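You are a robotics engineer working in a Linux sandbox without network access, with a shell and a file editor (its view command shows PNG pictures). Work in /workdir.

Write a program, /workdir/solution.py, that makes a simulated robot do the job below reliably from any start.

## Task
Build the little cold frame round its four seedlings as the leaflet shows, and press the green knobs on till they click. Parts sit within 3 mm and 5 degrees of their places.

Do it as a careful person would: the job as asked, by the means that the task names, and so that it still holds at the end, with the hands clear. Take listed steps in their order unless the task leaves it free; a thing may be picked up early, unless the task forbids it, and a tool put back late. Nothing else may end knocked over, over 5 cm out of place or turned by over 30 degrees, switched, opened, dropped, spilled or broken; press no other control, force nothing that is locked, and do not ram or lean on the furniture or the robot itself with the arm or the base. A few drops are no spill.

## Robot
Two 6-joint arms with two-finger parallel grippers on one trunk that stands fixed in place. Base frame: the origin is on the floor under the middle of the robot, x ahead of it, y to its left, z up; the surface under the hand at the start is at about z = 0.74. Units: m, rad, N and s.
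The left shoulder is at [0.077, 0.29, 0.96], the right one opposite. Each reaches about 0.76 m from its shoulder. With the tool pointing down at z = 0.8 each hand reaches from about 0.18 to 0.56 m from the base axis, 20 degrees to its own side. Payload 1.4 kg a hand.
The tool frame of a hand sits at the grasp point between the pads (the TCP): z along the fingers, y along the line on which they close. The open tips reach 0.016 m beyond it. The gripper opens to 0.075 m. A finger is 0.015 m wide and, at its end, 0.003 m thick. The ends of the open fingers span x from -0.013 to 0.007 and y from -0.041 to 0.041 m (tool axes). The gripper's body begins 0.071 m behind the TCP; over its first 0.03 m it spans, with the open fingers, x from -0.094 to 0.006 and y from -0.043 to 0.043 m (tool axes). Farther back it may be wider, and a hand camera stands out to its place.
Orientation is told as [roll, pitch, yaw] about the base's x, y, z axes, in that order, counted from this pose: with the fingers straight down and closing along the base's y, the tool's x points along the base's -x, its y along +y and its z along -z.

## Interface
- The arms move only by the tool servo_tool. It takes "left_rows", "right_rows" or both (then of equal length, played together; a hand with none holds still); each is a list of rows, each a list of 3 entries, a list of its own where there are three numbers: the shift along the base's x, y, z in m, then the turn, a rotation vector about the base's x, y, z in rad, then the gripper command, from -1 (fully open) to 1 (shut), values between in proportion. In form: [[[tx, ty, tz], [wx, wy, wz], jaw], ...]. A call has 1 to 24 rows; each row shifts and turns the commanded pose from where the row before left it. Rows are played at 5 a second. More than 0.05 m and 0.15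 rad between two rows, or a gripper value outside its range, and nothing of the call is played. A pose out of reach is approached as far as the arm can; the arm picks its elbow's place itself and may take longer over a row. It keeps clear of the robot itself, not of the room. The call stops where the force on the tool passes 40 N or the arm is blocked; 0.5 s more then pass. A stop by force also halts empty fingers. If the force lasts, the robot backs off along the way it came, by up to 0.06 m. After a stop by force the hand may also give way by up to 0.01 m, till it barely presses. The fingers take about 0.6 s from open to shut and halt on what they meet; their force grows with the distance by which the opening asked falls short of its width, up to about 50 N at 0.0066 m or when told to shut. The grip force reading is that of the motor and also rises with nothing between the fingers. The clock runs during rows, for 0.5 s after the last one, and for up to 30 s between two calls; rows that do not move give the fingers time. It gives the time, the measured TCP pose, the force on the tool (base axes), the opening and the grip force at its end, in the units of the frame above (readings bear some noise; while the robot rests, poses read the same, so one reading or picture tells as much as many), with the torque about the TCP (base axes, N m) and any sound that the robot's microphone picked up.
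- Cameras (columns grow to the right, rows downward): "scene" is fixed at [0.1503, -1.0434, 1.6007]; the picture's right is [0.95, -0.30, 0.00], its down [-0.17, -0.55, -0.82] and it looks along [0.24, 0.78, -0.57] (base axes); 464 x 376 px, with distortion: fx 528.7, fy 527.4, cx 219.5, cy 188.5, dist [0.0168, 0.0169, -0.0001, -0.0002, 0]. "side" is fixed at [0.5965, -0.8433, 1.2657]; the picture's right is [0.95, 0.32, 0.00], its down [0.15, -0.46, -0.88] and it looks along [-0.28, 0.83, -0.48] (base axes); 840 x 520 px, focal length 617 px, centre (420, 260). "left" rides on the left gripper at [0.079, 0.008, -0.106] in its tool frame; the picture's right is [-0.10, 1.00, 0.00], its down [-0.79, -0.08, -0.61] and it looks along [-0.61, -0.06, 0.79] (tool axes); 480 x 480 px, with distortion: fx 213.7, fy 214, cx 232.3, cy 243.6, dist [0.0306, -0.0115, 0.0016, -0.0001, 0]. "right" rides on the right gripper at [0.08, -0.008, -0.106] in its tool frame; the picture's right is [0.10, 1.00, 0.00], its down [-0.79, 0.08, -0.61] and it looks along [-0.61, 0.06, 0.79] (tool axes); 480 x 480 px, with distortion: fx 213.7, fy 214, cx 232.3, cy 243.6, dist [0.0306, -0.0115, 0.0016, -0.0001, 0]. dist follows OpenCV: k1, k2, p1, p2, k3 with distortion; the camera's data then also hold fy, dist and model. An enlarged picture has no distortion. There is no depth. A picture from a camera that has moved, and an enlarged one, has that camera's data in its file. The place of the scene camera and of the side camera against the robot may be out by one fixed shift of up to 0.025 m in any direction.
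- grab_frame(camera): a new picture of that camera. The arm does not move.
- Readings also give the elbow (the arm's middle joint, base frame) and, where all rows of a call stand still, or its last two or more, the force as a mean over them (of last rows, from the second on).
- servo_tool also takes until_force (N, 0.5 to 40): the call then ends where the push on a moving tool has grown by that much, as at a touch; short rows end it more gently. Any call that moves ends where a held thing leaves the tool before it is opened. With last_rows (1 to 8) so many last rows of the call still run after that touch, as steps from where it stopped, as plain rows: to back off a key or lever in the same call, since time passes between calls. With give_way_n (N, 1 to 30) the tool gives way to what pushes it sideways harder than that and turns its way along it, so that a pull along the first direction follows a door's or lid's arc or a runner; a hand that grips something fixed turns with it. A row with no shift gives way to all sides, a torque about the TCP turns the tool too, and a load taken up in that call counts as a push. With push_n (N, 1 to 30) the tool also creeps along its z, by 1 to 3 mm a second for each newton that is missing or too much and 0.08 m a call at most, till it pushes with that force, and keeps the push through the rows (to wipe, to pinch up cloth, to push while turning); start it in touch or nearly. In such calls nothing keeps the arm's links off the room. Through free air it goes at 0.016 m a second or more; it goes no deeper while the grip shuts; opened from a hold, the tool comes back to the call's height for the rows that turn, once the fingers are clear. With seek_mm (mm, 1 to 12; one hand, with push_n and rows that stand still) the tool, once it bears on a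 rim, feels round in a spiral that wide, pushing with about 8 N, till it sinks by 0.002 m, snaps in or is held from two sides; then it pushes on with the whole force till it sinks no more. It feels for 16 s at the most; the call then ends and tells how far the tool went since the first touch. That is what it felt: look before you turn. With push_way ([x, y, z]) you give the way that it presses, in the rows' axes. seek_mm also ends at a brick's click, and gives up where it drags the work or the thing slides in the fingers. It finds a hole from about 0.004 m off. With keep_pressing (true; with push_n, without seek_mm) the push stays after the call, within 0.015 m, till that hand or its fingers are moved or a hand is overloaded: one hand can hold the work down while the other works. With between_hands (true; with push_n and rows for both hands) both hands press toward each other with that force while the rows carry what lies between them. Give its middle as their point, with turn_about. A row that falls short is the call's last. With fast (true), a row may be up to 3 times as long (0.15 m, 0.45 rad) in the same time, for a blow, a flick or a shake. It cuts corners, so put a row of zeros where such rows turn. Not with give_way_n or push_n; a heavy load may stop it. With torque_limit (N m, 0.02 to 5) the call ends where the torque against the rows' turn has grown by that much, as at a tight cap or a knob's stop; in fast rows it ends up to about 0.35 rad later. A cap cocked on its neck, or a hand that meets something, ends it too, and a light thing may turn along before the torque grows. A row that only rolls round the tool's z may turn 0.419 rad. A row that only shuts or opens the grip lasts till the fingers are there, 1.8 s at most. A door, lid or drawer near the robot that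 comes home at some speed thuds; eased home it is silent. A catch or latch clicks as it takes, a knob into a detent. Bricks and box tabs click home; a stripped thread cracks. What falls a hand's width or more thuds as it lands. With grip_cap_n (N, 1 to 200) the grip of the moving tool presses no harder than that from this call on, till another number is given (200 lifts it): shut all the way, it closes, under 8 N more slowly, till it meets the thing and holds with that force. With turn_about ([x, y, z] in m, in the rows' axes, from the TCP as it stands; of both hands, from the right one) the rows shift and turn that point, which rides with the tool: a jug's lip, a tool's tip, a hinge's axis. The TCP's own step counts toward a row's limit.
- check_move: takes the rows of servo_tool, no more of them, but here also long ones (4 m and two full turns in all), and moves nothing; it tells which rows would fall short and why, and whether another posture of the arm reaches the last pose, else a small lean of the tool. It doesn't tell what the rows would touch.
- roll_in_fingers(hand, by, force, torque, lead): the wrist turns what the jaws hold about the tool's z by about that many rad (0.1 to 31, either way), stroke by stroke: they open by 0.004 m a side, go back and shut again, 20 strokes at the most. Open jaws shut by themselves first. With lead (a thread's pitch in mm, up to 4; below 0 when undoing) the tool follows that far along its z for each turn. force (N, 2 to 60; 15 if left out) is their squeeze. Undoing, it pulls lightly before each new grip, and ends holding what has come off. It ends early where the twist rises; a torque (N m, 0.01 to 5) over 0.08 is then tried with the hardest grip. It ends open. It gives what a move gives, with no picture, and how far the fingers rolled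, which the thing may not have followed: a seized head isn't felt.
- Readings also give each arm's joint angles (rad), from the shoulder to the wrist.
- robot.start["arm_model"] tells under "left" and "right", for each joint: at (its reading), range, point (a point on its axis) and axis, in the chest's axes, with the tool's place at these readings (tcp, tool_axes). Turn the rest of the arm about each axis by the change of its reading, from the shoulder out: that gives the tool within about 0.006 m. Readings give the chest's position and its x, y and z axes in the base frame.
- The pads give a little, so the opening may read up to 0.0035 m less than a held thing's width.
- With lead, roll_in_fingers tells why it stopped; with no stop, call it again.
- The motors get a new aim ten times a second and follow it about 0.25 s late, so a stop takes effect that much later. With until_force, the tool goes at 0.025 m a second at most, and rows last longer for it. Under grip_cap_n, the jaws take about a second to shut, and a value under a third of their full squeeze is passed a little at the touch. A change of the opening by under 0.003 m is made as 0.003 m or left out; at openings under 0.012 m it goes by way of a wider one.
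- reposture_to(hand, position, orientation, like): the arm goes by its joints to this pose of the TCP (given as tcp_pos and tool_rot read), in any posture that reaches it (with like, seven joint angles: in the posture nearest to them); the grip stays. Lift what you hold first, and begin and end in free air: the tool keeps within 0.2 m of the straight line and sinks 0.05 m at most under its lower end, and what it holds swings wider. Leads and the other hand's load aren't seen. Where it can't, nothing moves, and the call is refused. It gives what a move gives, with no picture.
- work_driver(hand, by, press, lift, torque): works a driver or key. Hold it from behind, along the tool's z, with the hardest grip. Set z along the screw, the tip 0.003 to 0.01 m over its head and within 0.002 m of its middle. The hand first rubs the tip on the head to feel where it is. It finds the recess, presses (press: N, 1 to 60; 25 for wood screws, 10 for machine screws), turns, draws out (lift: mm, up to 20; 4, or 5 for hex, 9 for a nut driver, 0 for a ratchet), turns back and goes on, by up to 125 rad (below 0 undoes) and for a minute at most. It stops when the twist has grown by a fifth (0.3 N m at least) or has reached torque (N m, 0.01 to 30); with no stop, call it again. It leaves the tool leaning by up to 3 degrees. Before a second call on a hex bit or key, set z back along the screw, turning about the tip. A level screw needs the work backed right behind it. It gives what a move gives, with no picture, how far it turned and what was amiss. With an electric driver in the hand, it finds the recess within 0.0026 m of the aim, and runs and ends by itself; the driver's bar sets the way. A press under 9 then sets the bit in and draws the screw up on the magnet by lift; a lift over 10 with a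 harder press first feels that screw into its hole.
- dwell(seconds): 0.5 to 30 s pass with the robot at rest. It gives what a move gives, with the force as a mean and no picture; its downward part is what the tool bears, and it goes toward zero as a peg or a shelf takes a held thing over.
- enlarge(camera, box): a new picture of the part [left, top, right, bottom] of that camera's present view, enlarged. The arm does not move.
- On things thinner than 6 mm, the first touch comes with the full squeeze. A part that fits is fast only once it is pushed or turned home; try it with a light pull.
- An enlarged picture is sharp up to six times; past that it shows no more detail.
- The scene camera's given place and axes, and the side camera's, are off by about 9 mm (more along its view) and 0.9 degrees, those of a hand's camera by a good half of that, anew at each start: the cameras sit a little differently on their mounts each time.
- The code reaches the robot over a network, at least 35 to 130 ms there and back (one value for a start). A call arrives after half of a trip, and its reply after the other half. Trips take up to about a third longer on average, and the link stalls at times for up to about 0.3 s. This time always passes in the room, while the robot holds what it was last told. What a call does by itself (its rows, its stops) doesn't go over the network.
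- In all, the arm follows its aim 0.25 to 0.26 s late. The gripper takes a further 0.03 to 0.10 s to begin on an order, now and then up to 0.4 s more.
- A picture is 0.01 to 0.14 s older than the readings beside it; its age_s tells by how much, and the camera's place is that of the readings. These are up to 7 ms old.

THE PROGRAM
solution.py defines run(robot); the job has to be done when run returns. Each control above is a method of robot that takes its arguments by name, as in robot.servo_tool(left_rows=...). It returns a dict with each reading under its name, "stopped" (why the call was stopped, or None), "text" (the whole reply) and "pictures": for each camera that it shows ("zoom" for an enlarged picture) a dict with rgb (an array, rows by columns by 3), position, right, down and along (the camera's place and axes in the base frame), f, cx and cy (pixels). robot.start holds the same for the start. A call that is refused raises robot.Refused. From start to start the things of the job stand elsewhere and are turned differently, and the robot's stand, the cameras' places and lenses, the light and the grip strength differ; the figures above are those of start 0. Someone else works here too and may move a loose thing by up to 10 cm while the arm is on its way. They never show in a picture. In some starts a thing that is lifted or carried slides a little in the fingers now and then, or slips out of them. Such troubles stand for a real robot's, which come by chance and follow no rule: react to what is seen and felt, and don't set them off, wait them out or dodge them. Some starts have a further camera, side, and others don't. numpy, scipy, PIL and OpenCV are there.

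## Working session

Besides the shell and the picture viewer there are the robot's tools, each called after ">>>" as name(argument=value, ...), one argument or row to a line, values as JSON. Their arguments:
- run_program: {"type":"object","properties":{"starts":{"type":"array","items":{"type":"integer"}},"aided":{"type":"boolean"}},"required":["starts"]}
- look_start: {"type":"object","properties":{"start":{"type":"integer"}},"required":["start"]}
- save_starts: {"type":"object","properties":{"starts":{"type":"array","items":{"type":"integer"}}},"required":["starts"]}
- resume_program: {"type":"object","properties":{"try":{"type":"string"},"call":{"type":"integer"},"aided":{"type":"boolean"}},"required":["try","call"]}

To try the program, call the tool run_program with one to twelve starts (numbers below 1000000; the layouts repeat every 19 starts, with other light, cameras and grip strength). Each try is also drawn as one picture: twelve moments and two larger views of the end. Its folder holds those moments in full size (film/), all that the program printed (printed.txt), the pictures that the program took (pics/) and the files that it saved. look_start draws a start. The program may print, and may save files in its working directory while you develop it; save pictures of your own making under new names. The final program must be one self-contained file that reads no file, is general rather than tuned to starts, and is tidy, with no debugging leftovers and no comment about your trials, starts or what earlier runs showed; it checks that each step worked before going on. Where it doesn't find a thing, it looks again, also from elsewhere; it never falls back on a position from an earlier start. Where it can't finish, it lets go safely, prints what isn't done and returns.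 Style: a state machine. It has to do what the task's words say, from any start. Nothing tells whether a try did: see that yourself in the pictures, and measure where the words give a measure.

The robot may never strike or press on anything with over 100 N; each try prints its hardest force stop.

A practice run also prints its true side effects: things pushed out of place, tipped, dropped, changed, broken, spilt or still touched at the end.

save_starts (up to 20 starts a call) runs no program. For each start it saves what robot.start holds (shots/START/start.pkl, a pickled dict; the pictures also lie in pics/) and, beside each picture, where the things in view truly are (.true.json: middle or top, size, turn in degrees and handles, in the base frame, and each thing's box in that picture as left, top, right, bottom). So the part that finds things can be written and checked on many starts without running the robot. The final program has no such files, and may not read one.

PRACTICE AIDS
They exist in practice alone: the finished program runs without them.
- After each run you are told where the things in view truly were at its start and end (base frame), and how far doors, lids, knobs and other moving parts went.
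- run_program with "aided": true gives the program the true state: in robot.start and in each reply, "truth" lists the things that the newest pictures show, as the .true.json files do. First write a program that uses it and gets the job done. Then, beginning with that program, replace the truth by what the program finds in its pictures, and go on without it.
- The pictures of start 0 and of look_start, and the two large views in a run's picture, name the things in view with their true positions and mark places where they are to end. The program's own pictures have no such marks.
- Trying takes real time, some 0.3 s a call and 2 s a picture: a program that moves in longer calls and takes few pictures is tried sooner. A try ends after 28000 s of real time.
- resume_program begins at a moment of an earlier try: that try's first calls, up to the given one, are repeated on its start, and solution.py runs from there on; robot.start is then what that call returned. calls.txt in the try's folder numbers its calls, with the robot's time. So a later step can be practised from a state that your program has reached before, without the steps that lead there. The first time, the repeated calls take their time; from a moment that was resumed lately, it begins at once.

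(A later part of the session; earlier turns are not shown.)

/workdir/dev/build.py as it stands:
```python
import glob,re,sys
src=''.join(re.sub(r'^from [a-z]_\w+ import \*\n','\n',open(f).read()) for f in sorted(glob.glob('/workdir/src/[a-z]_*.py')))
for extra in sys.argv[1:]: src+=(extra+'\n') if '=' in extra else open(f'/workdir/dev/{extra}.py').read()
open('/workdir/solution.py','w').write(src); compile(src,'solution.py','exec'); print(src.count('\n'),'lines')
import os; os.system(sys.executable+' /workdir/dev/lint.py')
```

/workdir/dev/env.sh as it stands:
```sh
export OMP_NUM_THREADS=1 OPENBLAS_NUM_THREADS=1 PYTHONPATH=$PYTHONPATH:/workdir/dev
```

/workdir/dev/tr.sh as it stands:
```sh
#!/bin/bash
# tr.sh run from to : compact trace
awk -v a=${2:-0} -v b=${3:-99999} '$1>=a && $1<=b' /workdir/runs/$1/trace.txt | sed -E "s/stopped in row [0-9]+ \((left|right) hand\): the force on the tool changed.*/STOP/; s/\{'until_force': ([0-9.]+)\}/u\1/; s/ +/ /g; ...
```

View /workdir/view/a.png

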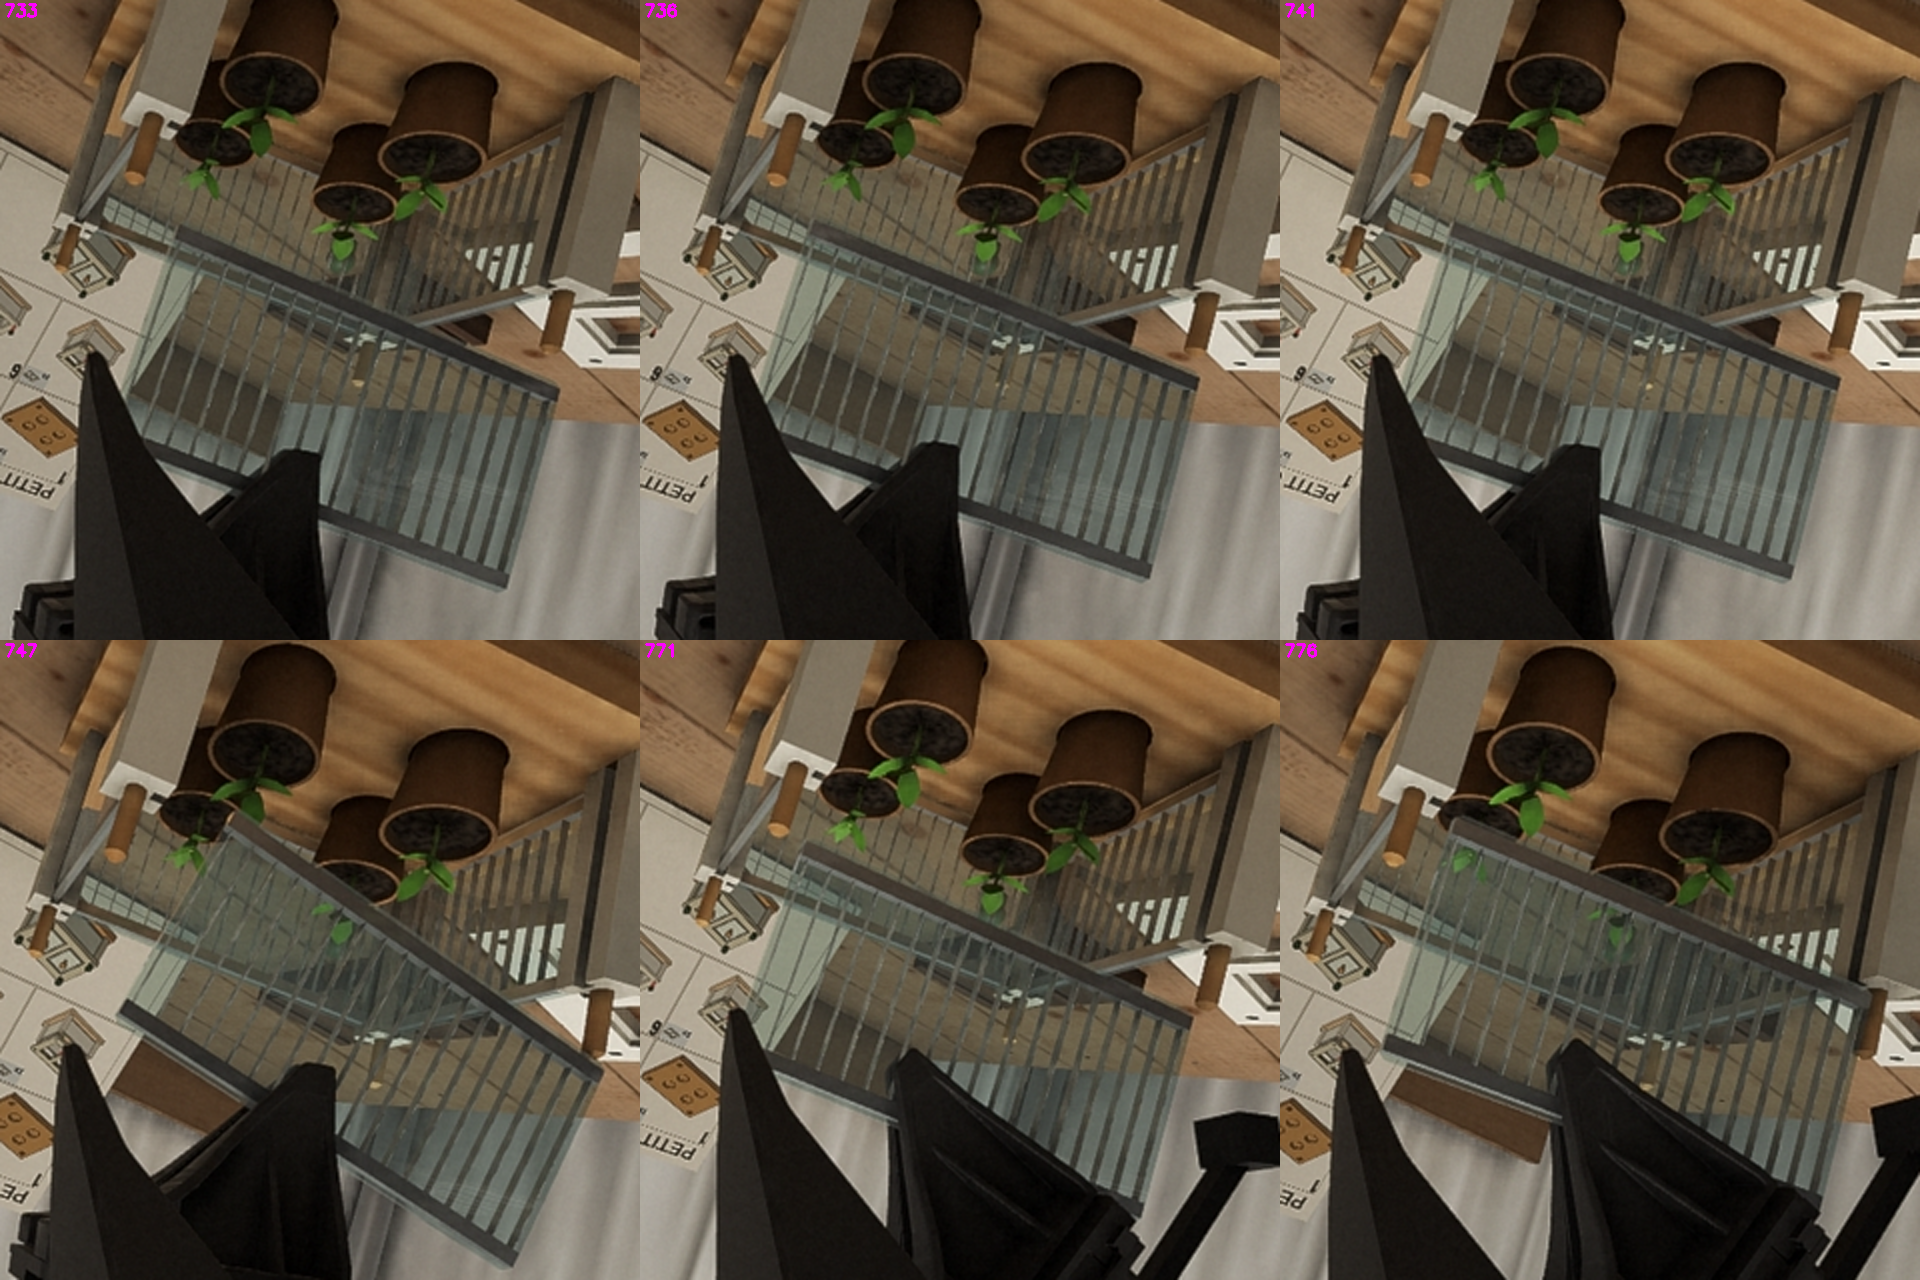

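```bash
cd /workdir; sed -n '/^def visible_edges/,/^class Spots/p' src/c_vision.py; sed -n '/    def match/,/    def [a-z_]*(self.*:$/p' src/e_bench.py | head -5; grep -n "def \|^[A-Z_, ]* = " src/e_bench.py
```

```text
def visible_edges(thing, view, others):
    """The thing's edge samples that nothing hides in the view."""
    eye = view.pose[:3, 3]
    edges = edges_toward(thing, eye)
    places = carry(thing.pose, edges[:, :3])
    shown = lookup(view.clear, view.project(places)[0]) > 0.5
    rays = unit(places - eye)
    for other in others:
        centre = other.middle() - eye
        near = shown & (norm(np.cross(rays, centre)) < other.shape.radius + 0.002)
        if other is not thing and near.any():
            shown[near] = ~other.hides(places[near] - 0.002 * rays[near], eye)
    return edges[shown]


class Probe:
    """The edges that a view shows across a thing's edge samples, and how a change of pose moves the samples."""

    def __init__(self, thing, view, edges):
        local = inverse(view.pose) @ thing.pose
        points, along = carry(local, edges[:, :3]), edges[:, 3:6] @ local[:3, :3].T
        depth, focal = np.maximum(points[:, 2:], 0.005), view.picture['f']
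        flat = points[:, :2] / depth
        self.tangent = unit(along[:, :2] - flat * along[:, 2:])
        self.normal = self.tangent[:, ::-1] * (1, -1)
        self.pixels = flat * focal + (view.picture['cx'], view.picture['cy'])
        self.pull = np.hstack([self.normal, -(self.normal * flat).sum(1, keepdims=True)]) * focal / depth
        self.thing, self.view, self.points, self.tints = thing, view, points, edges[:, 6:]

    def jacobian(self, node):
        local = inverse(node.pose) @ self.view.pose
        pull = self.pull @ local[:3, :3].T * (self.thing.rides_on(node) - self.view.rides_on(node))
        return np.hstack([pull, np.cross(carry(local, self.points), pull)])

    def scan(self, half):
        """Offsets (pixels) of the edges within half a width, and their strengths from 0 to 1."""
        offsets = np.arange(-half - 1, half + 1.01, 0.5)
        across = self.pixels[:, None] + offsets[:, None] * self.normal[:, None]
        profile = sum(lookup(self.view.rgb, across + k * self.tangent[:, None]) for k in (-1.5, -0.5, 0.5, 1.5)) / 4
        slope = profile[:, 2:] - profile[:, :-2]
        size = norm(slope) * (np.einsum('nkc,nc->nk', slope, self.tints) >= 0)
        size = cv2.GaussianBlur(size, (5, 1), 1.0)
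        before, middle, after = size[:, :-2], size[:, 1:-1], size[:, 2:]
        peak = (middle > before) & (middle >= after)
        exact = offsets[2:-2] + peak * 0.25 * (before - after) / np.minimum(before - 2 * middle + after, -1e-6)
        contrast = middle / (profile[:, 2:-2].mean(2) + 40)
        return exact, peak * ramp(contrast, 0.015, 0.1)


def attract(jacobian, trust, offsets, strengths, start, steps, widths):
    """Draws each of the trial steps toward the nearest edges. Gives the best one, and how well each sample lies on an edge."""
    rows, middle = np.arange(len(jacobian)), (offsets.shape[1] - 1) / 2
    pairs = (jacobian[:, :, None] * jacobian[:, None]).reshape(len(rows), -1)
    for width in widths:
        bell = np.exp(-0.5 * (np.arange(-int(6 * width), int(6 * width) + 1) / (2 * width)) ** 2)[None]
        pull, aim = [cv2.filter2D(table, -1, bell, borderType=cv2.BORDER_CONSTANT)
                     for table in (strengths.astype(float), strengths * offsets)]
        for _ in range(3):
            bins = np.round(2 * steps @ jacobian.T + middle).astype(int).clip(0, offsets.shape[1] - 1)
            support = pull[rows, bins].clip(1e-6, None)
            weights = support / (support + 0.3) * trust / (0.35 * width) ** 2
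            normal = (weights @ pairs).reshape(len(steps), len(start), -1) + np.eye(len(start))
            slope = (weights * aim[rows, bins] / support) @ jacobian - start
            steps = np.linalg.solve(normal, slope[..., None])[..., 0]
    best = (support.clip(0, 1) @ trust - 0.08 * norm(steps + start) ** 2).argmax()
    return steps[best], support[best].clip(0, 1)


def fit(freedoms, things, views, others=()):
    """Moves nodes within their freedoms till the things' edges match the views. Gives each thing's matching share."""
    owners = np.repeat(range(len(freedoms)), [freedom.shape[1] for freedom in freedoms.values()])
    amounts, random = np.zeros(len(owners)), np.random.default_rng(0)
    for boldness, count in ((1.0, 100), (0.2, 20), (0.0, 1)):
        seen = [(thing, view, visible_edges(thing, view, others)) for thing in things for view in views]
        probes = [Probe(*sighting) for sighting in seen if len(sighting[2]) >= 8]
        if not probes:
            return np.zeros(len(things))
        jacobian = np.block([[probe.jacobian(node) @ freedom for node, freedom in freedoms.items()] for probe in probes])
        sizes = np.array([len(probe.pixels) for probe in probes])
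        doubt = min(boldness * np.percentile(norm(jacobian), 80), 25.0)
        offsets, strengths = [np.vstack(part) for part in zip(*[probe.scan(int(2.5 * doubt) + 4) for probe in probes])]
        trust, step = np.repeat(20 / np.maximum(sizes, 60), sizes), 0 * amounts
        widths = np.geomspace(max(doubt / 4, 1.0), 1.0 if boldness else 0.7, 3)
        for owner in range(len(freedoms) if boldness else 1):
            steps = np.where(owners == owner, random.normal(0, 1.1 * boldness, (count, len(owners))), step)
            steps[0] = step
            step, support = attract(jacobian, trust, offsets, strengths, amounts, steps, widths)
        for owner, (node, freedom) in enumerate(freedoms.items()):
            node.offset = node.offset @ twist(freedom @ step[owners == owner])
        amounts += step
    sampled = np.repeat([things.index(probe.thing) for probe in probes], sizes)
    return np.bincount(sampled, support, len(things)) / np.bincount(sampled, None, len(things)).clip(40, None)


def best_fit(node, starts, freedoms, things, views, others, handicap=0.0):
    """Fits with the node at each of the offsets and keeps the best match. The first start has the handicap for it."""
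    known, trials = {other: other.offset for other in [node, *freedoms]}, []
    for start in starts:
        for other, offset in {**known, node: start}.items():
            other.offset = offset
        shares = fit(freedoms, things, views, others)
        moved = shares[[thing.rides_on(node) for thing in things]]
        trials.append((moved[0] + moved[1:].max(initial=0) - handicap * bool(trials), shares, [other.offset for other in known]))
    _, shares, offsets = max(trials, key=lambda trial: trial[0])
    for other, offset in zip(known, offsets):
        other.offset = offset
    return shares


def groove_signs(post, view, others):
    """For each side of the post: above 0 where the view shows a dark groove, below 0 where it shows none."""
    signs, eye = np.zeros(4), view.pose[:3, 3]
    for side, (spots, axis) in itertools.product(range(4), ((grid([11], [0], range(15, 90, 10)), 0),
                                                             (grid((8, 9, 10), [0], [POST_HEIGHT]), 2))):
        pose = post.pose @ turn('z', side * 90 * DEG)
        points = carry(pose, np.vstack([spots + (0, y, 0) for y in (0, -7, 7)]) * MM)
        rays, pixels = unit(eye - points), view.project(points)[0]
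        shown = (rays @ pose[:3, axis] > 0.3) & (lookup(view.clear, pixels) > 0.5)
        for other in others:
            shown &= ~other.hides(points + 0.003 * rays, eye)
        shown = shown.reshape(3, -1).all(0)
        middle, *flanks = np.log(lookup(view.rgb, pixels).sum(1) + 10).reshape(3, -1)
        if shown.sum() > 1:
            signs[side] += np.clip(np.median((np.min(flanks, 0) - middle)[shown]) / 0.3 - 1, -1, 1)
    return signs
    def match(self, views, thing, freedom, holder, sure=0.0):
        """Fits the thing, and the holder with what is fixed to it, to the views. Gives the two matching shares.

        Where a share is less than sure, it tries farther around. A round part has to match far better there, as its lean hardly shows.
        """
7:PARKED = np.array([-0.5, 0.0, 1.55, 1.4, np.pi / 2, -0.5])
8:UNSEEN = Thing('unseen', np.eye(4), shape=Shape([
11:FINGER_TIPS = np.array([[0.004, OPEN / 2, 0.012], [0.004, -OPEN / 2, 0.012]])
12:FOUND, CONFIRMED, PLAIN, CERTAIN = 0.3, 0.45, 0.55, 0.7
13:ATTITUDES = np.array([turn('z', yaw) @ turn('y', tilt) for tilt in np.arange(0, 181, 20) * DEG
15:MARKS = ('base', 'post', 'frame', 'knob', 'post rack', 'pane rack')
16:SLIDE_DOUBT = spread(2, 2, yaw=0.7)
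19:STOCK = {'leaflet': (1, 0.6), 'frame': (1, 0.7), 'post rack': (1, 0.55), 'pane rack': (1, 0.5),
23:def holder_doubt(thing):
33:def jumps(node, hand=None):
44:    def __init__(self, reason, thing=None):
50:    def __init__(self, robot):
56:    def all(self, kind):
59:    def racks(self):
62:    def missing(self):
65:    def riders(self, node):
68:    def other(self, arm):
71:    def obstacles(self, arm):
77:    def travel(self, arm, joints):
91:    def park(self, arm):
96:    def park_both(self):
101:    def make_way(self, arm, postures):
105:    def tour(self, arm, postures):
114:    def look(self, arm, points=None, margin=12):
124:    def clear_ones(self, arm, postures, costs, points=None):
136:    def first_clear(self, arm, postures, costs):
141:    def cover(self, arm, points, count):
154:    def watch(self, arm, points, elevation, anew=False, past=()):
180:    def nearer_arm(self, point):
183:    def match(self, views, thing, freedom, holder, sure=0.0):
209:    def sight_fingers(self, arm):
222:    def sight_base(self, view):
233:    def varied_postures(self, arm, count):
244:    def calibrate(self, sightings, tips):
252:        def unpack(values):
256:        def misfits(values):
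275:    def spot(self, kind, views):
287:    def face_post(self, post, views):
295:    def faces_known(self, post):
298:    def find_again(self, holder, views):
304:    def outline_table(self):
309:    def on_table(self, poses, margin=-0.015):
312:    def close_views(self, points):
319:    def green_guesses(self, thing, views, others):
332:    def pale_guesses(self, thing, views, others):
345:    def examine(self, thing, views, poses):
363:    def seek(self, thing, views, others):
374:    def fill_rack(self, rack):
380:    def check_rack(self, rack):
```

```bash
cd /workdir; sed -n '20,42p;114,123p;154,208p' src/e_bench.py; sed -n '/^class View/,/^def edges_toward/p' src/c_vision.py | head -70; sed -n '/^def spread/,/^def /p' src/a_geometry.py; cat runs/071_start203/pics/741_zoom.json; ls runs/*/fits -d | head -30
```

```text
         'lid': (2, 0.72), 'pot': (4, 0.55), 'knob': (4, 0.3)}


def holder_doubt(thing):
    """How a thing may stand otherwise in its holder, on the table, or where it has fallen."""
    if thing.leans():
        sway = 7 if thing.kind == 'knob' else 2
        return spread(4, 4, 1, sway, sway, 5, about=inverse(thing.pose) @ shift(*thing.middle()))
    if thing.parent is None:
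        return spread(4, 4, 0.5, 0.2, 0.2, 3 * bool(thing.shape.symmetry))
    return spread(2.5, 0.4, 0.3, 2, 0.2, 0.4) if 'pane' in thing.kind else spread(0.7, 0.7, 0.4, 0.4, 0.4, 1.5)


def jumps(node, hand=None):
    """The node's offset, and others farther away than a fit reaches: across the table, or between a hand's pads."""
    steps = np.vstack([np.zeros(3), ring(0.01, 0, count=6), ring(0.02, 0, count=6)])
    plane = turn('z', heading((hand or node).pose)) @ turn('x', 90 * DEG * bool(hand))
    shifted = node.offset @ shift(*(carry(plane, steps) @ node.pose[:3, :3]).T)
    return [*shifted, *turn('y', np.array(either_way(8, 16, 25, 34, 43)[1:] if hand else []) * DEG) @ node.offset]


class Trouble(Exception):
    """A step did not work. It may name a thing whose place is then in doubt."""
    def look(self, arm, points=None, margin=12):
        """A view from the arm's camera, enlarged to the points."""
        parts = arm.parts()[:3] + self.other(arm).parts()
        screens = [carry(part.pose, solid) for part in parts for solid in part.shape.solids[:2 if part is parts[2] else None]]
        view = View(arm.snap(points, margin), arm.mount, arm.hand, screens, arm.table_colour)
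        if points is None and arm.table_colour is None:
            view.measure_table()
            arm.table_colour = view.table_colour
        return view

    def watch(self, arm, points, elevation, anew=False, past=()):
        """Takes the arm to where it sees the points well, past some things, if it can; with anew, from another direction than now.

        A part in the other hand is watched obliquely to that hand's own view, and past its fingers.
        """
        postures, other = np.vstack([arm.joints, arm.postures]), self.other(arm)
        shown, distance = arm.in_sight(postures, points)
        eyes = arm.cameras(postures)[:, :3, 3]
        sights = unit(eyes - points.mean(0))
        costs = 20 * (1 - shown.mean(1)) + distance.mean(1).clip(0.22, None) / 0.08 + 0.3 * norm(postures - arm.joints)
        costs += ((np.arcsin(sights[:, 2]) - elevation) / (15 * DEG)) ** 2 + 8 * anew * (norm(sights - sights[0]) < 25 * DEG)
        costs += sum(10 * thing.hides(eyes, points.mean(0)) for thing in past)
        costs[0] -= 1.0
        if other.held:
            own_sight = other.cameras(other.joints)[:2, 3] - points.mean(0)[:2]
            costs += 10 * (abs(unit(sights[:, :2]) @ unit(own_sight)) - 0.4) ** 2
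            hidden, fingers = np.ones(len(costs)), other.parts()[:2]
            for k in np.argsort(costs)[:300]:
                eye = eyes[k] + other.held.middle() - points.mean(0)
                places = carry(other.held.pose, edges_toward(other.held, eye)[:, :3])
                hidden[k] = sum(finger.hides(places, eye).mean() for finger in fingers)
            costs += 10 * hidden
        for k in itertools.islice(self.clear_ones(arm, postures, costs, points), 4):
            if k == 0 or self.travel(arm, postures[k]):
                return

    def nearer_arm(self, point):
        return self.arms[int(point[1] < 0)]

    def match(self, views, thing, freedom, holder, sure=0.0):
        """Fits the thing, and the holder with what is fixed to it, to the views. Gives the two matching shares.

        Where a share is less than sure, it tries farther around. A round part has to match far better there, as its lean hardly shows.
        """
        marks = [other for other in self.things if holder and other.rides_on(holder) and other is not thing and other.kind in MARKS]
        hand = thing.parent if thing.parent is not holder else None
        freedoms = {holder: SLIDE_DOUBT} if holder else {}
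        freedoms.update({view.parent: view.parent.doubt for view in views if marks or not hand})
        task = {**freedoms, thing: freedom}, [thing] + marks, views, self.things
        known, holder_known = thing.offset, holder and holder.offset
        shares = fit(*task)
        if min(shares[0], max(shares[1:], default=1)) < sure:
            node = thing if hand else holder or thing
            shares = best_fit(node, jumps(node, hand), *task, max(0.04 if thing.shape.symmetry else 0.18, CONFIRMED - shares[0]))
        share, holder_share = shares[0], max(shares[1:], default=0)
        if holder and max(share, holder_share) < FOUND:
            holder.offset = holder_known
        if share < FOUND:
            thing.offset = known
        elif thing.kind == 'post' and not hand and self.face_post(thing, views):
            raise Trouble('the grooves of a post face another way than they seemed to')
        return share, holder_share

    # Calibration.

class View(Node):
    """A picture, its camera's pose, and the part of it that the robot's solids (screens) leave clear."""

    def __init__(self, picture, mount, hand=None, screens=(), table_colour=None):
        super().__init__(mount, hand)
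        self.picture, self.table_colour = picture, table_colour
        self.rgb = picture['rgb'].astype(np.float32)
        self.maps = None
        self.clear = np.zeros(self.rgb.shape[:2], np.float32)
        self.clear[3:-3, 3:-3] = 1
        for corners in screens:
            self.blank(self.clear, corners)
        self.clear = cv2.erode(self.clear, np.ones((5, 5), np.uint8))

    def project(self, points):
        return project(self.picture, self.pose, points)

    def blank(self, image, corners):
        pixels, depth = self.project(corners)
        if depth.max() > 0.02:
            cv2.fillConvexPoly(image, cv2.convexHull(pixels.astype(np.int32)), 0)

    def colours(self):
        """Warmth, greenness and brightness."""
        red, green, blue = np.moveaxis(np.log(cv2.GaussianBlur(self.rgb, (0, 0), 0.9) + 6), 2, 0)
        return np.dstack([red - blue, green - (red + blue) / 2, (red + green + blue) / 3])

    def measure_table(self):
        pixels = self.project(grid(np.arange(0.25, 0.7, 0.01), np.arange(-0.45, 0.5, 0.01), [TABLE]))[0]
        colours = lookup(self.colours(), pixels)[lookup(self.clear, pixels) > 0.5]
        wood = colours[colours[:, 0] > np.percentile(colours[:, 0], 70) - 0.15]
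        self.table_colour = np.median(wood, 0)

    def colour_map(self, name):
        if self.maps is None:
            warm, green, light = np.moveaxis(self.colours() - self.table_colour.astype(np.float32), 2, 0)
            cold, plant = ramp(warm, -0.1, -0.3), ramp(green, 0.13, 0.25)
            yellow = ramp(green + 0.08 * light.clip(0, None), 0.02, 0.055)
            self.maps = {'pale': cold * (1 - plant) * ramp(light, -0.8, -0.4), 'dark': ramp(light, -0.25, -0.6),
                         'pine': yellow * ramp(warm, -0.3, -0.12) * ramp(light, -0.4, -0.1) * (1 - plant),
                         'knob': plant * ramp(warm, -0.2, -0.4), 'leaf': plant * ramp(warm, -0.4, -0.2)}
        return self.maps[name]


def search(shape, views, level=TABLE, count=4, rest=STANDING):
    """Poses of rest at which the shape's colour marks match the views, the best first, with their scores."""
    marks = [(name, weight, carry(rest, points).round(3)) for name, weight, points in shape.marks]
    pad = int(max(norm(points[:, :2]).max() for _, _, points in marks) / CELL) + 2
    xs, ys = [np.arange(low - pad * CELL, high + pad * CELL, CELL) for low, high in WORK_AREA]
    plane = np.dstack([*np.meshgrid(xs, ys, indexing='ij'), np.zeros((len(xs), len(ys)))])
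    layers = {}
    for name, z in {(name, z) for name, _, points in marks for z in points[:, 2]}:
        total, weight = 0.0, 1e-3
        for view in views:
            pixels, depth = view.project(plane + (0, 0, level + z))
            trust = lookup(view.clear, pixels) * (0.4 / np.maximum(depth, 0.2)).astype(np.float32)
            total, weight = total + trust * lookup(view.colour_map(name), pixels), weight + trust
        layers[name, z] = total / weight
    yaws = np.arange(0, (shape.symmetry or DEG) if rest is STANDING else 2 * np.pi, 6 * DEG)
    scores = np.zeros((len(yaws), len(xs) - 2 * pad, len(ys) - 2 * pad), np.float32)
    for score, yaw in zip(scores, yaws):
        for name, weight, points in marks:
            for (i, j), z in zip(np.round(carry(turn('z', yaw), points)[:, :2] / CELL).astype(int) + pad, points[:, 2]):
                score += layers[name, z][i:i + score.shape[0], j:j + score.shape[1]] * (weight / len(points))
    scores /= sum(weight for _, weight, _ in marks if weight > 0)
    found, apart = [], int(min(shape.radius, 0.04) / CELL) + 1
    for _ in range(count):
        k, i, j = np.unravel_index(scores.argmax(), scores.shape)
        found.append((shift(xs[i + pad], ys[j + pad], level) @ turn('z', yaws[k]) @ rest, float(scores[k, i, j])))
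        scores[:, max(i - apart, 0):i + apart, max(j - apart, 0):j + apart] = -1
{"position": [0.4611, 0.3918, 0.8567], "right": [0.5967, 0.7973, 0.0904], "down": [0.082, -0.1727, 0.9815], "along": [0.7982, -0.5782, -0.1686], "f": 236.5, "cx": 256.4, "cy": 270.5, "age_s": 0.039}ls: cannot access 'runs/*/fits': No such file or directory
```

```bash
cd /workdir; rm -rf runs/071_start20{1,2,4}/pics runs/071_start20{1,2,4}/film; cd dev; . ./env.sh; python build.py suffix "STOP_AFTER=['long pane']" "SETBACKS=3"
```

```text
lint ok
2602 lines
```

>>> run_program(
  starts=[203,184,147,185],
)

```text
start 203: the program ran to its end; ended at 862 s after 725 calls; force stops 0; side effects: none; picture: runs/072_start203/film.png
truly, at the start (base frame, m): frame base middle [0.49, 0.07, 0.751], turned -90.0 degrees; potted seedling middle [0.643, 0.119, 0.776], turned -116.0 degrees; potted seedling middle [0.513, -0.332, 0.776], turned 133.0 degrees; potted seedling middle [0.5, -0.095, 0.776], turned 61.0 degrees; potted seedling middle [0.412, -0.395, 0.776], turned 104.0 degrees; corner post middle [0.599, -0.12, 0.814], turned -175.0 degrees; corner post middle [0.604, -0.176, 0.814], turned 95.0 degrees; corner post middle [0.609, -0.232, 0.814], turned -175.0 degrees; corner post middle [0.614, -0.288, 0.814], turned 95.0 degrees; short pane middle [0.544, 0.353, 0.791], turned -82.0 degrees; short pane middle [0.584, 0.359, 0.791], turned -82.0 degrees; long pane middle [0.623, 0.364, 0.791], turned -82.0 degrees; long pane middle [0.663, 0.37, 0.791], turned -82.0 degrees; top frame middle [0.409, 0.366, 0.748], turned -91.0 degrees; frame lid middle [0.359, -0.125, 0.755], turned -82.0 degrees; frame lid middle [0.383, -0.25, 0.755], turned -142.0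 degrees
truly, at the end (base frame, m): frame base middle [0.453, 0.065, 0.751], turned -67.0 degrees; potted seedling middle [0.464, 0.116, 0.788], turned 148.0 degrees; potted seedling middle [0.442, 0.014, 0.788], turned 157.0 degrees; potted seedling middle [0.409, 0.092, 0.788], turned 99.0 degrees; potted seedling middle [0.498, 0.038, 0.788], turned -157.0 degrees; corner post middle [0.475, 0.178, 0.814], turned -158.0 degrees; corner post middle [0.431, -0.048, 0.814], turned 24.0 degrees; corner post middle [0.356, 0.126, 0.814], turned -67.0 degrees; corner post middle [0.551, 0.003, 0.814], turned 114.0 degrees; short pane middle [0.491, -0.023, 0.807], turned 23.0 degrees; short pane middle [0.416, 0.152, 0.807], turned 23.0 degrees; long pane middle [0.513, 0.09, 0.807], turned -67.0 degrees; long pane middle [0.393, 0.039, 0.807], turned -67.0 degrees; top frame middle [0.409, 0.366, 0.748], turned -91.0 degrees; frame lid middle [0.359, -0.125, 0.755], turned -82.0 degrees; frame lid middle [0.383, -0.25, 0.755], turned -142.0 degrees
done {'pot': 4, 'post': 4, 'short pane': 2, 'long pane': 2, 'frame': 0, 'knob': 0, 'lid': 0} cpu 96 mem 793

start 184: the program ran to its end; ended at 1061 s after 866 calls; force stops 0; side effects: none; picture: runs/072_start184/film.png
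truly, at the start (base frame, m): frame base middle [0.49, 0.07, 0.751], turned -90.0 degrees; potted seedling middle [0.643, 0.119, 0.776], turned -116.0 degrees; potted seedling middle [0.513, -0.332, 0.776], turned 133.0 degrees; potted seedling middle [0.5, -0.095, 0.776], turned 61.0 degrees; potted seedling middle [0.412, -0.395, 0.776], turned 104.0 degrees; corner post middle [0.599, -0.12, 0.814], turned -175.0 degrees; corner post middle [0.604, -0.176, 0.814], turned 95.0 degrees; corner post middle [0.609, -0.232, 0.814], turned -175.0 degrees; corner post middle [0.614, -0.288, 0.814], turned 95.0 degrees; short pane middle [0.544, 0.353, 0.791], turned -82.0 degrees; short pane middle [0.584, 0.359, 0.791], turned -82.0 degrees; long pane middle [0.623, 0.364, 0.791], turned -82.0 degrees; long pane middle [0.663, 0.37, 0.791], turned -82.0 degrees; top frame middle [0.409, 0.366, 0.748], turned -91.0 degrees; frame lid middle [0.359, -0.125, 0.755], turned -82.0 degrees; frame lid middle [0.383, -0.25, 0.755], turned -142.0 degrees
truly, at the end (base frame, m): frame base middle [0.455, 0.061, 0.751], turned -67.0 degrees; potted seedling middle [0.466, 0.11, 0.788], turned 148.0 degrees; potted seedling middle [0.444, 0.011, 0.788], turned 156.0 degrees; potted seedling middle [0.412, 0.089, 0.788], turned 99.0 degrees; potted seedling middle [0.5, 0.035, 0.788], turned 113.0 degrees; corner post middle [0.478, 0.174, 0.814], turned -157.0 degrees; corner post middle [0.431, -0.052, 0.814], turned 23.0 degrees; corner post middle [0.358, 0.123, 0.814], turned -67.0 degrees; corner post middle [0.552, -0.001, 0.814], turned 113.0 degrees; short pane middle [0.491, -0.027, 0.807], turned 23.0 degrees; short pane middle [0.418, 0.149, 0.807], turned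 23.0 degrees; long pane middle [0.515, 0.086, 0.807], turned -67.0 degrees; long pane middle [0.497, 0.344, 0.763], turned 1.0 degrees; top frame middle [0.409, 0.366, 0.748], turned -91.0 degrees; frame lid middle [0.359, -0.125, 0.755], turned -82.0 degrees; frame lid middle [0.383, -0.25, 0.755], turned -142.0 degrees
753 insert Setback: the long pane does not go in.
791 survey Setback: a long pane is not to be found.
827 survey Setback: a long pane is not to be found.
865 survey Setback: a long pane is not to be found.
Stopped after too many setbacks.
Not done: 1 x long pane, 1 x frame, 4 x knob, 2 x lid.
done {'pot': 4, 'post': 4, 'short pane': 2, 'long pane': 1, 'frame': 0, 'knob': 0, 'lid': 0} cpu 171 mem 702

start 147: the program ran to its end; ended at 789 s after 674 calls; force stops 0; side effects: none; picture: runs/072_start147/film.png
truly, at the start (base frame, m): frame base middle [0.446, 0.173, 0.751], turned -88.0 degrees; potted seedling middle [0.678, -0.044, 0.776], turned 73.0 degrees; potted seedling middle [0.602, 0.117, 0.776], turned 134.0 degrees; potted seedling middle [0.297, -0.264, 0.776], turned 179.0 degrees; potted seedling middle [0.466, -0.242, 0.776], turned 81.0 degrees; corner post middle [0.531, 0.007, 0.814], turned 179.0 degrees; corner post middle [0.53, -0.049, 0.814], turned 89.0 degrees; corner post middle [0.529, -0.105, 0.814], turned 179.0 degrees; corner post middle [0.529, -0.161, 0.814], turned 89.0 degrees; short pane middle [0.484, 0.454, 0.791], turned -90.0 degrees; short pane middle [0.524, 0.455, 0.791], turned -90.0 degrees; long pane middle [0.564, 0.455, 0.791], turned -90.0 degrees; long pane middle [0.604, 0.455, 0.791], turned -90.0 degrees; top frame middle [0.348, 0.449, 0.748], turned -92.0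 degrees; frame lid middle [0.386, -0.017, 0.755], turned -100.0 degrees; frame lid middle [0.304, -0.141, 0.755], turned 97.0 degrees
truly, at the end (base frame, m): frame base middle [0.447, 0.173, 0.751], turned -88.0 degrees; potted seedling middle [0.479, 0.132, 0.788], turned 120.0 degrees; potted seedling middle [0.414, 0.213, 0.788], turned -149.0 degrees; potted seedling middle [0.476, 0.216, 0.788], turned -133.0 degrees; potted seedling middle [0.417, 0.129, 0.788], turned 144.0 degrees; corner post middle [0.378, 0.265, 0.814], turned -87.0 degrees; corner post middle [0.516, 0.08, 0.814], turned 92.0 degrees; corner post middle [0.508, 0.27, 0.814], turned -178.0 degrees; corner post middle [0.386, 0.075, 0.814], turned 2.0 degrees; short pane middle [0.45, 0.077, 0.807], turned -178.0 degrees; short pane middle [0.443, 0.268, 0.807], turned -178.0 degrees; long pane middle [0.383, 0.169, 0.807], turned 92.0 degrees; long pane middle [0.512, 0.174, 0.807], turned 92.0 degrees; top frame middle [0.348, 0.449, 0.748], turned -92.0 degrees; frame lid middle [0.386, -0.017, 0.755], turned -100.0 degrees; frame lid middle [0.304, -0.141, 0.755], turned 97.0 degrees
done {'pot': 4, 'post': 4, 'short pane': 2, 'long pane': 2, 'frame': 0, 'knob': 0, 'lid': 0} cpu 120 mem 296

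start 185: the program ran to its end; ended at 694 s after 565 calls; force stops 0; side effects: none; picture: runs/072_start185/film.png
truly, at the start (base frame, m): frame base middle [0.446, 0.173, 0.751], turned -88.0 degrees; potted seedling middle [0.678, -0.044, 0.776], turned 73.0 degrees; potted seedling middle [0.602, 0.117, 0.776], turned 134.0 degrees; potted seedling middle [0.297, -0.264, 0.776], turned 179.0 degrees; potted seedling middle [0.466, -0.242, 0.776], turned 81.0 degrees; corner post middle [0.531, 0.007, 0.814], turned 179.0 degrees; corner post middle [0.53, -0.049, 0.814], turned 89.0 degrees; corner post middle [0.529, -0.105, 0.814], turned 179.0 degrees; corner post middle [0.529, -0.161, 0.814], turned 89.0 degrees; short pane middle [0.484, 0.454, 0.791], turned -90.0 degrees; short pane middle [0.524, 0.455, 0.791], turned -90.0 degrees; long pane middle [0.564, 0.455, 0.791], turned -90.0 degrees; long pane middle [0.604, 0.455, 0.791], turned -90.0 degrees; top frame middle [0.348, 0.449, 0.748], turned -92.0 degrees; frame lid middle [0.386, -0.017, 0.755], turned -100.0 degrees; frame lid middle [0.304, -0.141, 0.755], turned 97.0 degrees
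truly, at the end (base frame, m): frame base middle [0.446, 0.173, 0.751], turned -88.0 degrees; potted seedling middle [0.479, 0.133, 0.788], turned 120.0 degrees; potted seedling middle [0.414, 0.213, 0.788], turned -149.0 degrees; potted seedling middle [0.476, 0.216, 0.788], turned -134.0 degrees; potted seedling middle [0.419, 0.13, 0.788], turned 144.0 degrees; corner post middle [0.378, 0.266, 0.814], turned -87.0 degrees; corner post middle [0.515, 0.08, 0.814], turned 92.0 degrees; corner post middle [0.508, 0.271, 0.814], turned -178.0 degrees; corner post middle [0.385, 0.076, 0.814], turned 2.0 degrees; short pane middle [0.45, 0.077, 0.807], turned -178.0 degrees; short pane middle [0.442, 0.269, 0.807], turned -178.0 degrees; long pane middle [0.381, 0.17, 0.807], turned 92.0 degrees; long pane middle [0.512, 0.175, 0.807], turned 92.0 degrees; top frame middle [0.348, 0.449, 0.748], turned -92.0 degrees; frame lid middle [0.386, -0.017, 0.755], turned -100.0 degrees; frame lid middle [0.304, -0.141, 0.755], turned 97.0 degrees
done {'pot': 4, 'post': 4, 'short pane': 2, 'long pane': 2, 'frame': 0, 'knob': 0, 'lid': 0} cpu 91 mem 311
```

```bash
cd /workdir/dev; grep -n "STATE" ../runs/072_start184/trace.txt | awk '$2>600' | grep -B3 -A12 "long pane" | cut -c1-130 | tail -32; W=150 bash tr.sh 072_start184 690 765; cat fv.py
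```

```text
603: 621  718.6 STATE release
605: 623  721.3 STATE verify
608: 625  721.3 STATE choose mem 702
609: 625  721.3 STATE grasp left long pane [630.13 418.25 746.58] to [566. 317. 747.] tilt 40
624: 641  736.1 STATE carry
626: 644  741.4 STATE insert
648: 665  759.7 STATE release
650: 667  762.4 STATE verify
653: 669  762.4 STATE choose mem 702
654: 669  762.4 STATE grasp left long pane [566.58 317.74 746.39] to [609. 376. 741.] tilt 20
667: 682  774.9 STATE slide
672: 687  785.4 STATE choose mem 702
673: 687  785.4 STATE grasp left long pane [553.1  357.24 746.79] to [395.  39. 762.] tilt 10
686: 701  801.1 STATE carry
688: 705  812.9 STATE insert
742: 753  885.1 STATE recover
746: 760  904.5 STATE choose mem 702
747: 760  904.5 STATE survey
763: 791  947.2 STATE recover
764: 791  947.2 STATE choose mem 702
765: 791  947.2 STATE survey
782: 827  999.6 STATE recover
783: 827  999.6 STATE choose mem 702
784: 827  999.6 STATE survey
800: 865 1054.4 STATE give_up
690 l 3 rows u12 at [554.9, 348.2, 830.2] F [0.0, 0.2, 0.0] w 20.0 g 0.0 
691 l 1 rows u12 at [554.5, 349.5, 826.8] F [2.6, 1.6, -0.1] w 20.0 g 0.1 
692 l 1 rows u12 at [556.2, 349.9, 829.4] F [-3.7, 0.2, -1.3] w 20.0 g 0.0 
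693 fit 189 sight long pane [0.62 0.91] pane 1.5/0.0 hand 2.4/0.3 long 1.9/0.1
694 l 1 rows u12 at [553.1, 352.0, 827.7] F [3.3, -0.3, -0.9] w 20.0 g 0.1 
695 l 1 rows u12 at [554.5, 352.6, 828.6] F [-1.1, -0.8, -0.5] w 20.0 g 0.1 
696 l 1 rows u12 at [553.6, 352.8, 828.1] F [-1.0, -0.1, 0.3] w 20.0 g 0.1 
697 fit 190 sight long pane [0.57 0.88] pane 1.2/0.1 hand 1.1/0.3 long 1.7/0.1
698 l 1 rows u12 at [555.1, 352.4, 830.4] F [0.6, 0.4, -1.3] w 20.0 g 0.1 
699 fit 191 sight long pane [0.6 0.89] pane 0.5/0.0 hand 0.5/0.2 long 0.2/0.1
700 l 1 rows {'grip_cap_n': 200} at [555.3, 352.4, 830.8] F [3.1, 0.2, 1.9] w 3.1 g 56.5 
701 STATE carry
702 fit 192 carry long pane [0.55] long 1.3/1.7
705 STATE insert
707 fit 193 measure long pane [0.57 0.82 0.78 0.8 0.78 0.65] base 0.9/0.1 hand 1.2/0.1 hand 1.0/0.2 long 4.6/1.7
707 off [ -1.49 3.66 126.58] [ 1.7 0.6 -0.64] miss 4.1
708 l 1 rows u10 at [394.4, 29.2, 971.0] F [1.1, -1.8, -0.4] w 3.1 g 57.6 
709 l 1 rows u10 at [393.9, 28.7, 970.7] F [0.2, -0.8, 0.5] w 3.1 g 56.9 
710 l 1 rows u10 at [394.2, 27.8, 971.1] F [1.0, -1.2, 0.9] w 3.1 g 56.7 
712 fit 194 measure long pane [0.58 0.82 0.75 0.8 0.79 0.62] base 0.1/0.0 hand 1.7/0.2 hand 0.1/0.0 long 0.5/0.2
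712 off [ 0.04 1.25 124.14] [ 0.25 -0. 0.13] miss 1.3
713 l 2 rows u10 at [392.6, 29.5, 944.9] F [-0.2, -1.3, 7.4] w 3.1 g 56.9 
714 l 1 rows u10 at [393.9, 29.7, 944.6] F [-1.6, 1.1, 5.4] w 3.1 g 56.3 
715 l 1 rows u10 at [394.3, 28.4, 944.1] F [-1.8, 0.1, 5.9] w 3.1 g 56.6 
716 l 1 rows u10 at [394.6, 28.3, 943.8] F [0.3, -1.4, 6.4] w 3.1 g 57.0 
718 fit 195 measure long pane [0.32 0.76 0.78 0.28 0.76 0.4 ] base 0.8/0.1 hand 0.9/0.4 hand 1.3/0.2 long 2.1/0.6
718 JUMP 196 measure long pane [0.56 0.77 0.78 0.29 0.78 0.34] 13.6/9.9 [390.16 54.93 863.28] [ 0.07 -0.18 0.98]
718 off [ -5.37 15.48 101.01] [10.23 4.13 0.17] miss 18.0
719 l 3 rows u10 at [396.1, 25.4, 939.2] F [1.2, -1.9, 7.1] w 3.1 g 57.1 
720 l 1 rows u10 at [395.8, 24.7, 940.6] F [-0.7, 1.0, 2.9] w 3.1 g 56.7 
721 l 1 rows u10 at [395.6, 24.0, 940.9] F [0.4, 0.3, 1.5] w 3.1 g 57.7 
722 l 1 rows u10 at [395.8, 25.0, 941.6] F [2.2, -1.6, 4.0] w 3.1 g 57.2 
724 fit 197 measure long pane [0.28 0.68 0.82 0.29 0.82 0.27] base 0.7/0.0 hand 0.8/0.3 hand 1.2/0.2 long 3.2/1.6
724 JUMP 198 measure long pane [0.53 0.79 0.82 0.23 0.79 0.23] 15.9/12.7 [389.38 51.95 860.89] [ 0.09 -0.2 0.97]
724 off [-5.62 12.59 98.62] [11.8 5.37 -0.56] miss 16.1
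725 l 3 rows u10 at [394.5, 29.1, 944.2] F [1.7, -1.3, 7.2] w 3.1 g 56.5 
726 l 1 rows u10 at [395.0, 28.9, 944.0] F [0.6, 0.2, 6.1] w 3.1 g 56.9 
727 l 1 rows u10 at [394.4, 28.1, 944.2] F [1.4, -1.8, 6.6] w 3.1 g 56.8 
729 fit 199 measure long pane [0.29 0.79 0.81 0.28 0.8 0.39] base 0.8/0.1 hand 1.3/0.2 hand 0.5/0.1 long 1.7/0.9
729 JUMP 200 measure long pane [0.54 0.77 0.82 0.27 0.8 0.28] 15.6/10.0 [389.67 53.92 862.63] [ 0.08 -0.17 0.98]
729 off [ -4.58 14.27 100.36] [10. 4.86 -0.05] miss 16.6
730 l 3 rows u10 at [394.4, 25.0, 944.3] F [1.7, -0.5, 5.8] w 3.1 g 57.1 
731 l 1 rows u10 at [393.2, 25.4, 943.4] F [1.3, -0.7, 5.4] w 3.1 g 56.8 
732 l 1 rows u10 at [392.6, 27.5, 942.6] F [0.9, -1.8, 4.9] w 3.1 g 56.9 
733 l 1 rows u10 at [392.5, 28.2, 942.6] F [0.5, -1.1, 3.7] w 3.1 g 57.0 
735 fit 201 measure long pane [0.32 0.81 0.79 0.26 0.83 0.35] base 0.7/0.1 hand 0.4/0.3 hand 0.5/0.1 long 1.4/0.5
735 JUMP 202 measure long pane [0.59 0.82 0.78 0.26 0.83 0.23] 15.6/11.7 [387.79 54.05 860.94] [ 0.08 -0.19 0.98]
735 off [-5.71 14.27 98.67] [11.13 4.78 -0.1 ] miss 17.3
736 l 3 rows u10 at [392.3, 29.2, 946.7] F [0.5, -1.5, 7.1] w 3.1 g 56.7 
737 l 1 rows u10 at [392.1, 28.7, 946.7] F [1.1, -0.8, 6.1] w 3.1 g 57.1 
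738 l 1 rows u10 at [391.0, 27.6, 946.4] F [0.5, -0.1, 8.1] w 3.1 g 57.4 
739 l 1 rows u10 at [391.6, 28.2, 946.4] F [1.3, -0.4, 9.7] w 3.1 g 56.7 
741 fit 203 measure long pane [0.37 0.79 0.72 0.29 0.78 0.45] base 1.2/0.2 hand 0.6/1.2 hand 0.9/0.1 long 0.7/1.2
741 JUMP 204 measure long pane [0.61 0.8 0.73 0.29 0.81 0.35] 14.1/10.5 [390.26 49.58 864.86] [ 0.06 -0.15 0.99]
741 off [ -2.45 10.36 102.6 ] [ 8.57 3.19 -0.46] miss 11.7
742 l 2 rows u10 at [393.7, 24.5, 956.6] F [-2.1, 0.7, 0.7] w 3.1 g 57.0 STOP
744 fit 205 measure long pane [0.63 0.76 0.78 0.6 0.83 0.48] base 1.3/0.1 hand 1.9/0.6 hand 1.3/0.2 long 0.9/0.7
744 off [ 2.75 2.2 111.05] [5.03 0.6 0.19] miss 4.0
745 l 2 rows u10 at [395.2, 25.3, 965.0] F [-0.9, 0.4, 0.3] w 3.1 g 57.1 STOP
747 fit 206 measure long pane [0.6 0.85 0.76 0.75 0.82 0.53] base 1.2/0.1 hand 0.8/0.4 hand 0.7/0.1 long 0.8/0.3
747 off [ 7.75 -2.98 118.42] [ 0.93 -1.2 -0.14] miss 8.5
748 l 2 rows u8 at [396.5, 23.9, 939.2] F [-0.5, 0.0, -1.0] w 3.1 g 56.7 STOP
750 fit 207 measure long pane [0.64 0.89 0.77 0.72 0.78 0.5 ] base 0.6/0.2 hand 1.9/0.2 hand 0.4/0.1 long 0.5/0.3
750 off [ 9.63 -5.55 92.17] [ 0.9 -1.6 -0.15] miss 11.3
753 fit 208 measure long pane [0.6 0.87 0.77 0.75 0.81 0.56] base 0.2/0.0 hand 0.9/0.3 hand 0.6/0.1 long 0.6/0.7
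753 off [ 6.93 -4.1 108.15] [ 1.11 -1.11 -0.32] miss 8.4
753 TROUBLE the long pane does not go in
753 STATE recover
754 l 1 rows {} at [395.1, 24.2, 955.3] F [0.4, 0.2, -0.9] w 3.1 g 57.1 
758 l 2 rows u6 at [517.7, 295.5, 851.9] F [-0.4, -0.5, 1.0] w 3.1 g 57.1 STOP
759 l 1 rows {} at [516.7, 295.2, 851.2] F [1.6, -0.1, -0.9] w 20.0 g 0.1 
760 STATE choose mem 702
760 STATE survey
import sys,cv2,numpy as np
ims=[cv2.imread('/workdir/runs/%s/fits/%04d.jpg'%(sys.argv[1],int(k))) for k in sys.argv[2:]]
cells=[im[:,i:i+480] for im in ims for i in range(0,im.shape[1],480)]
cols=4 if len(cells)>4 else 2
while len(cells)%cols: cells.append(cells[0]*0)
out=np.vstack([np.hstack(cells[i:i+cols]) for i in range(0,len(cells),cols)])
if cols==2: out=cv2.resize(out,None,fx=1.6,fy=1.6,interpolation=cv2.INTER_CUBIC)
cv2.imwrite('/workdir/view/a.png',out)
```

```bash
cd /workdir/dev; . ./env.sh; python fv.py 072_start184 188 189 191 192 193 194 196 206
```

```text
(no output)
```

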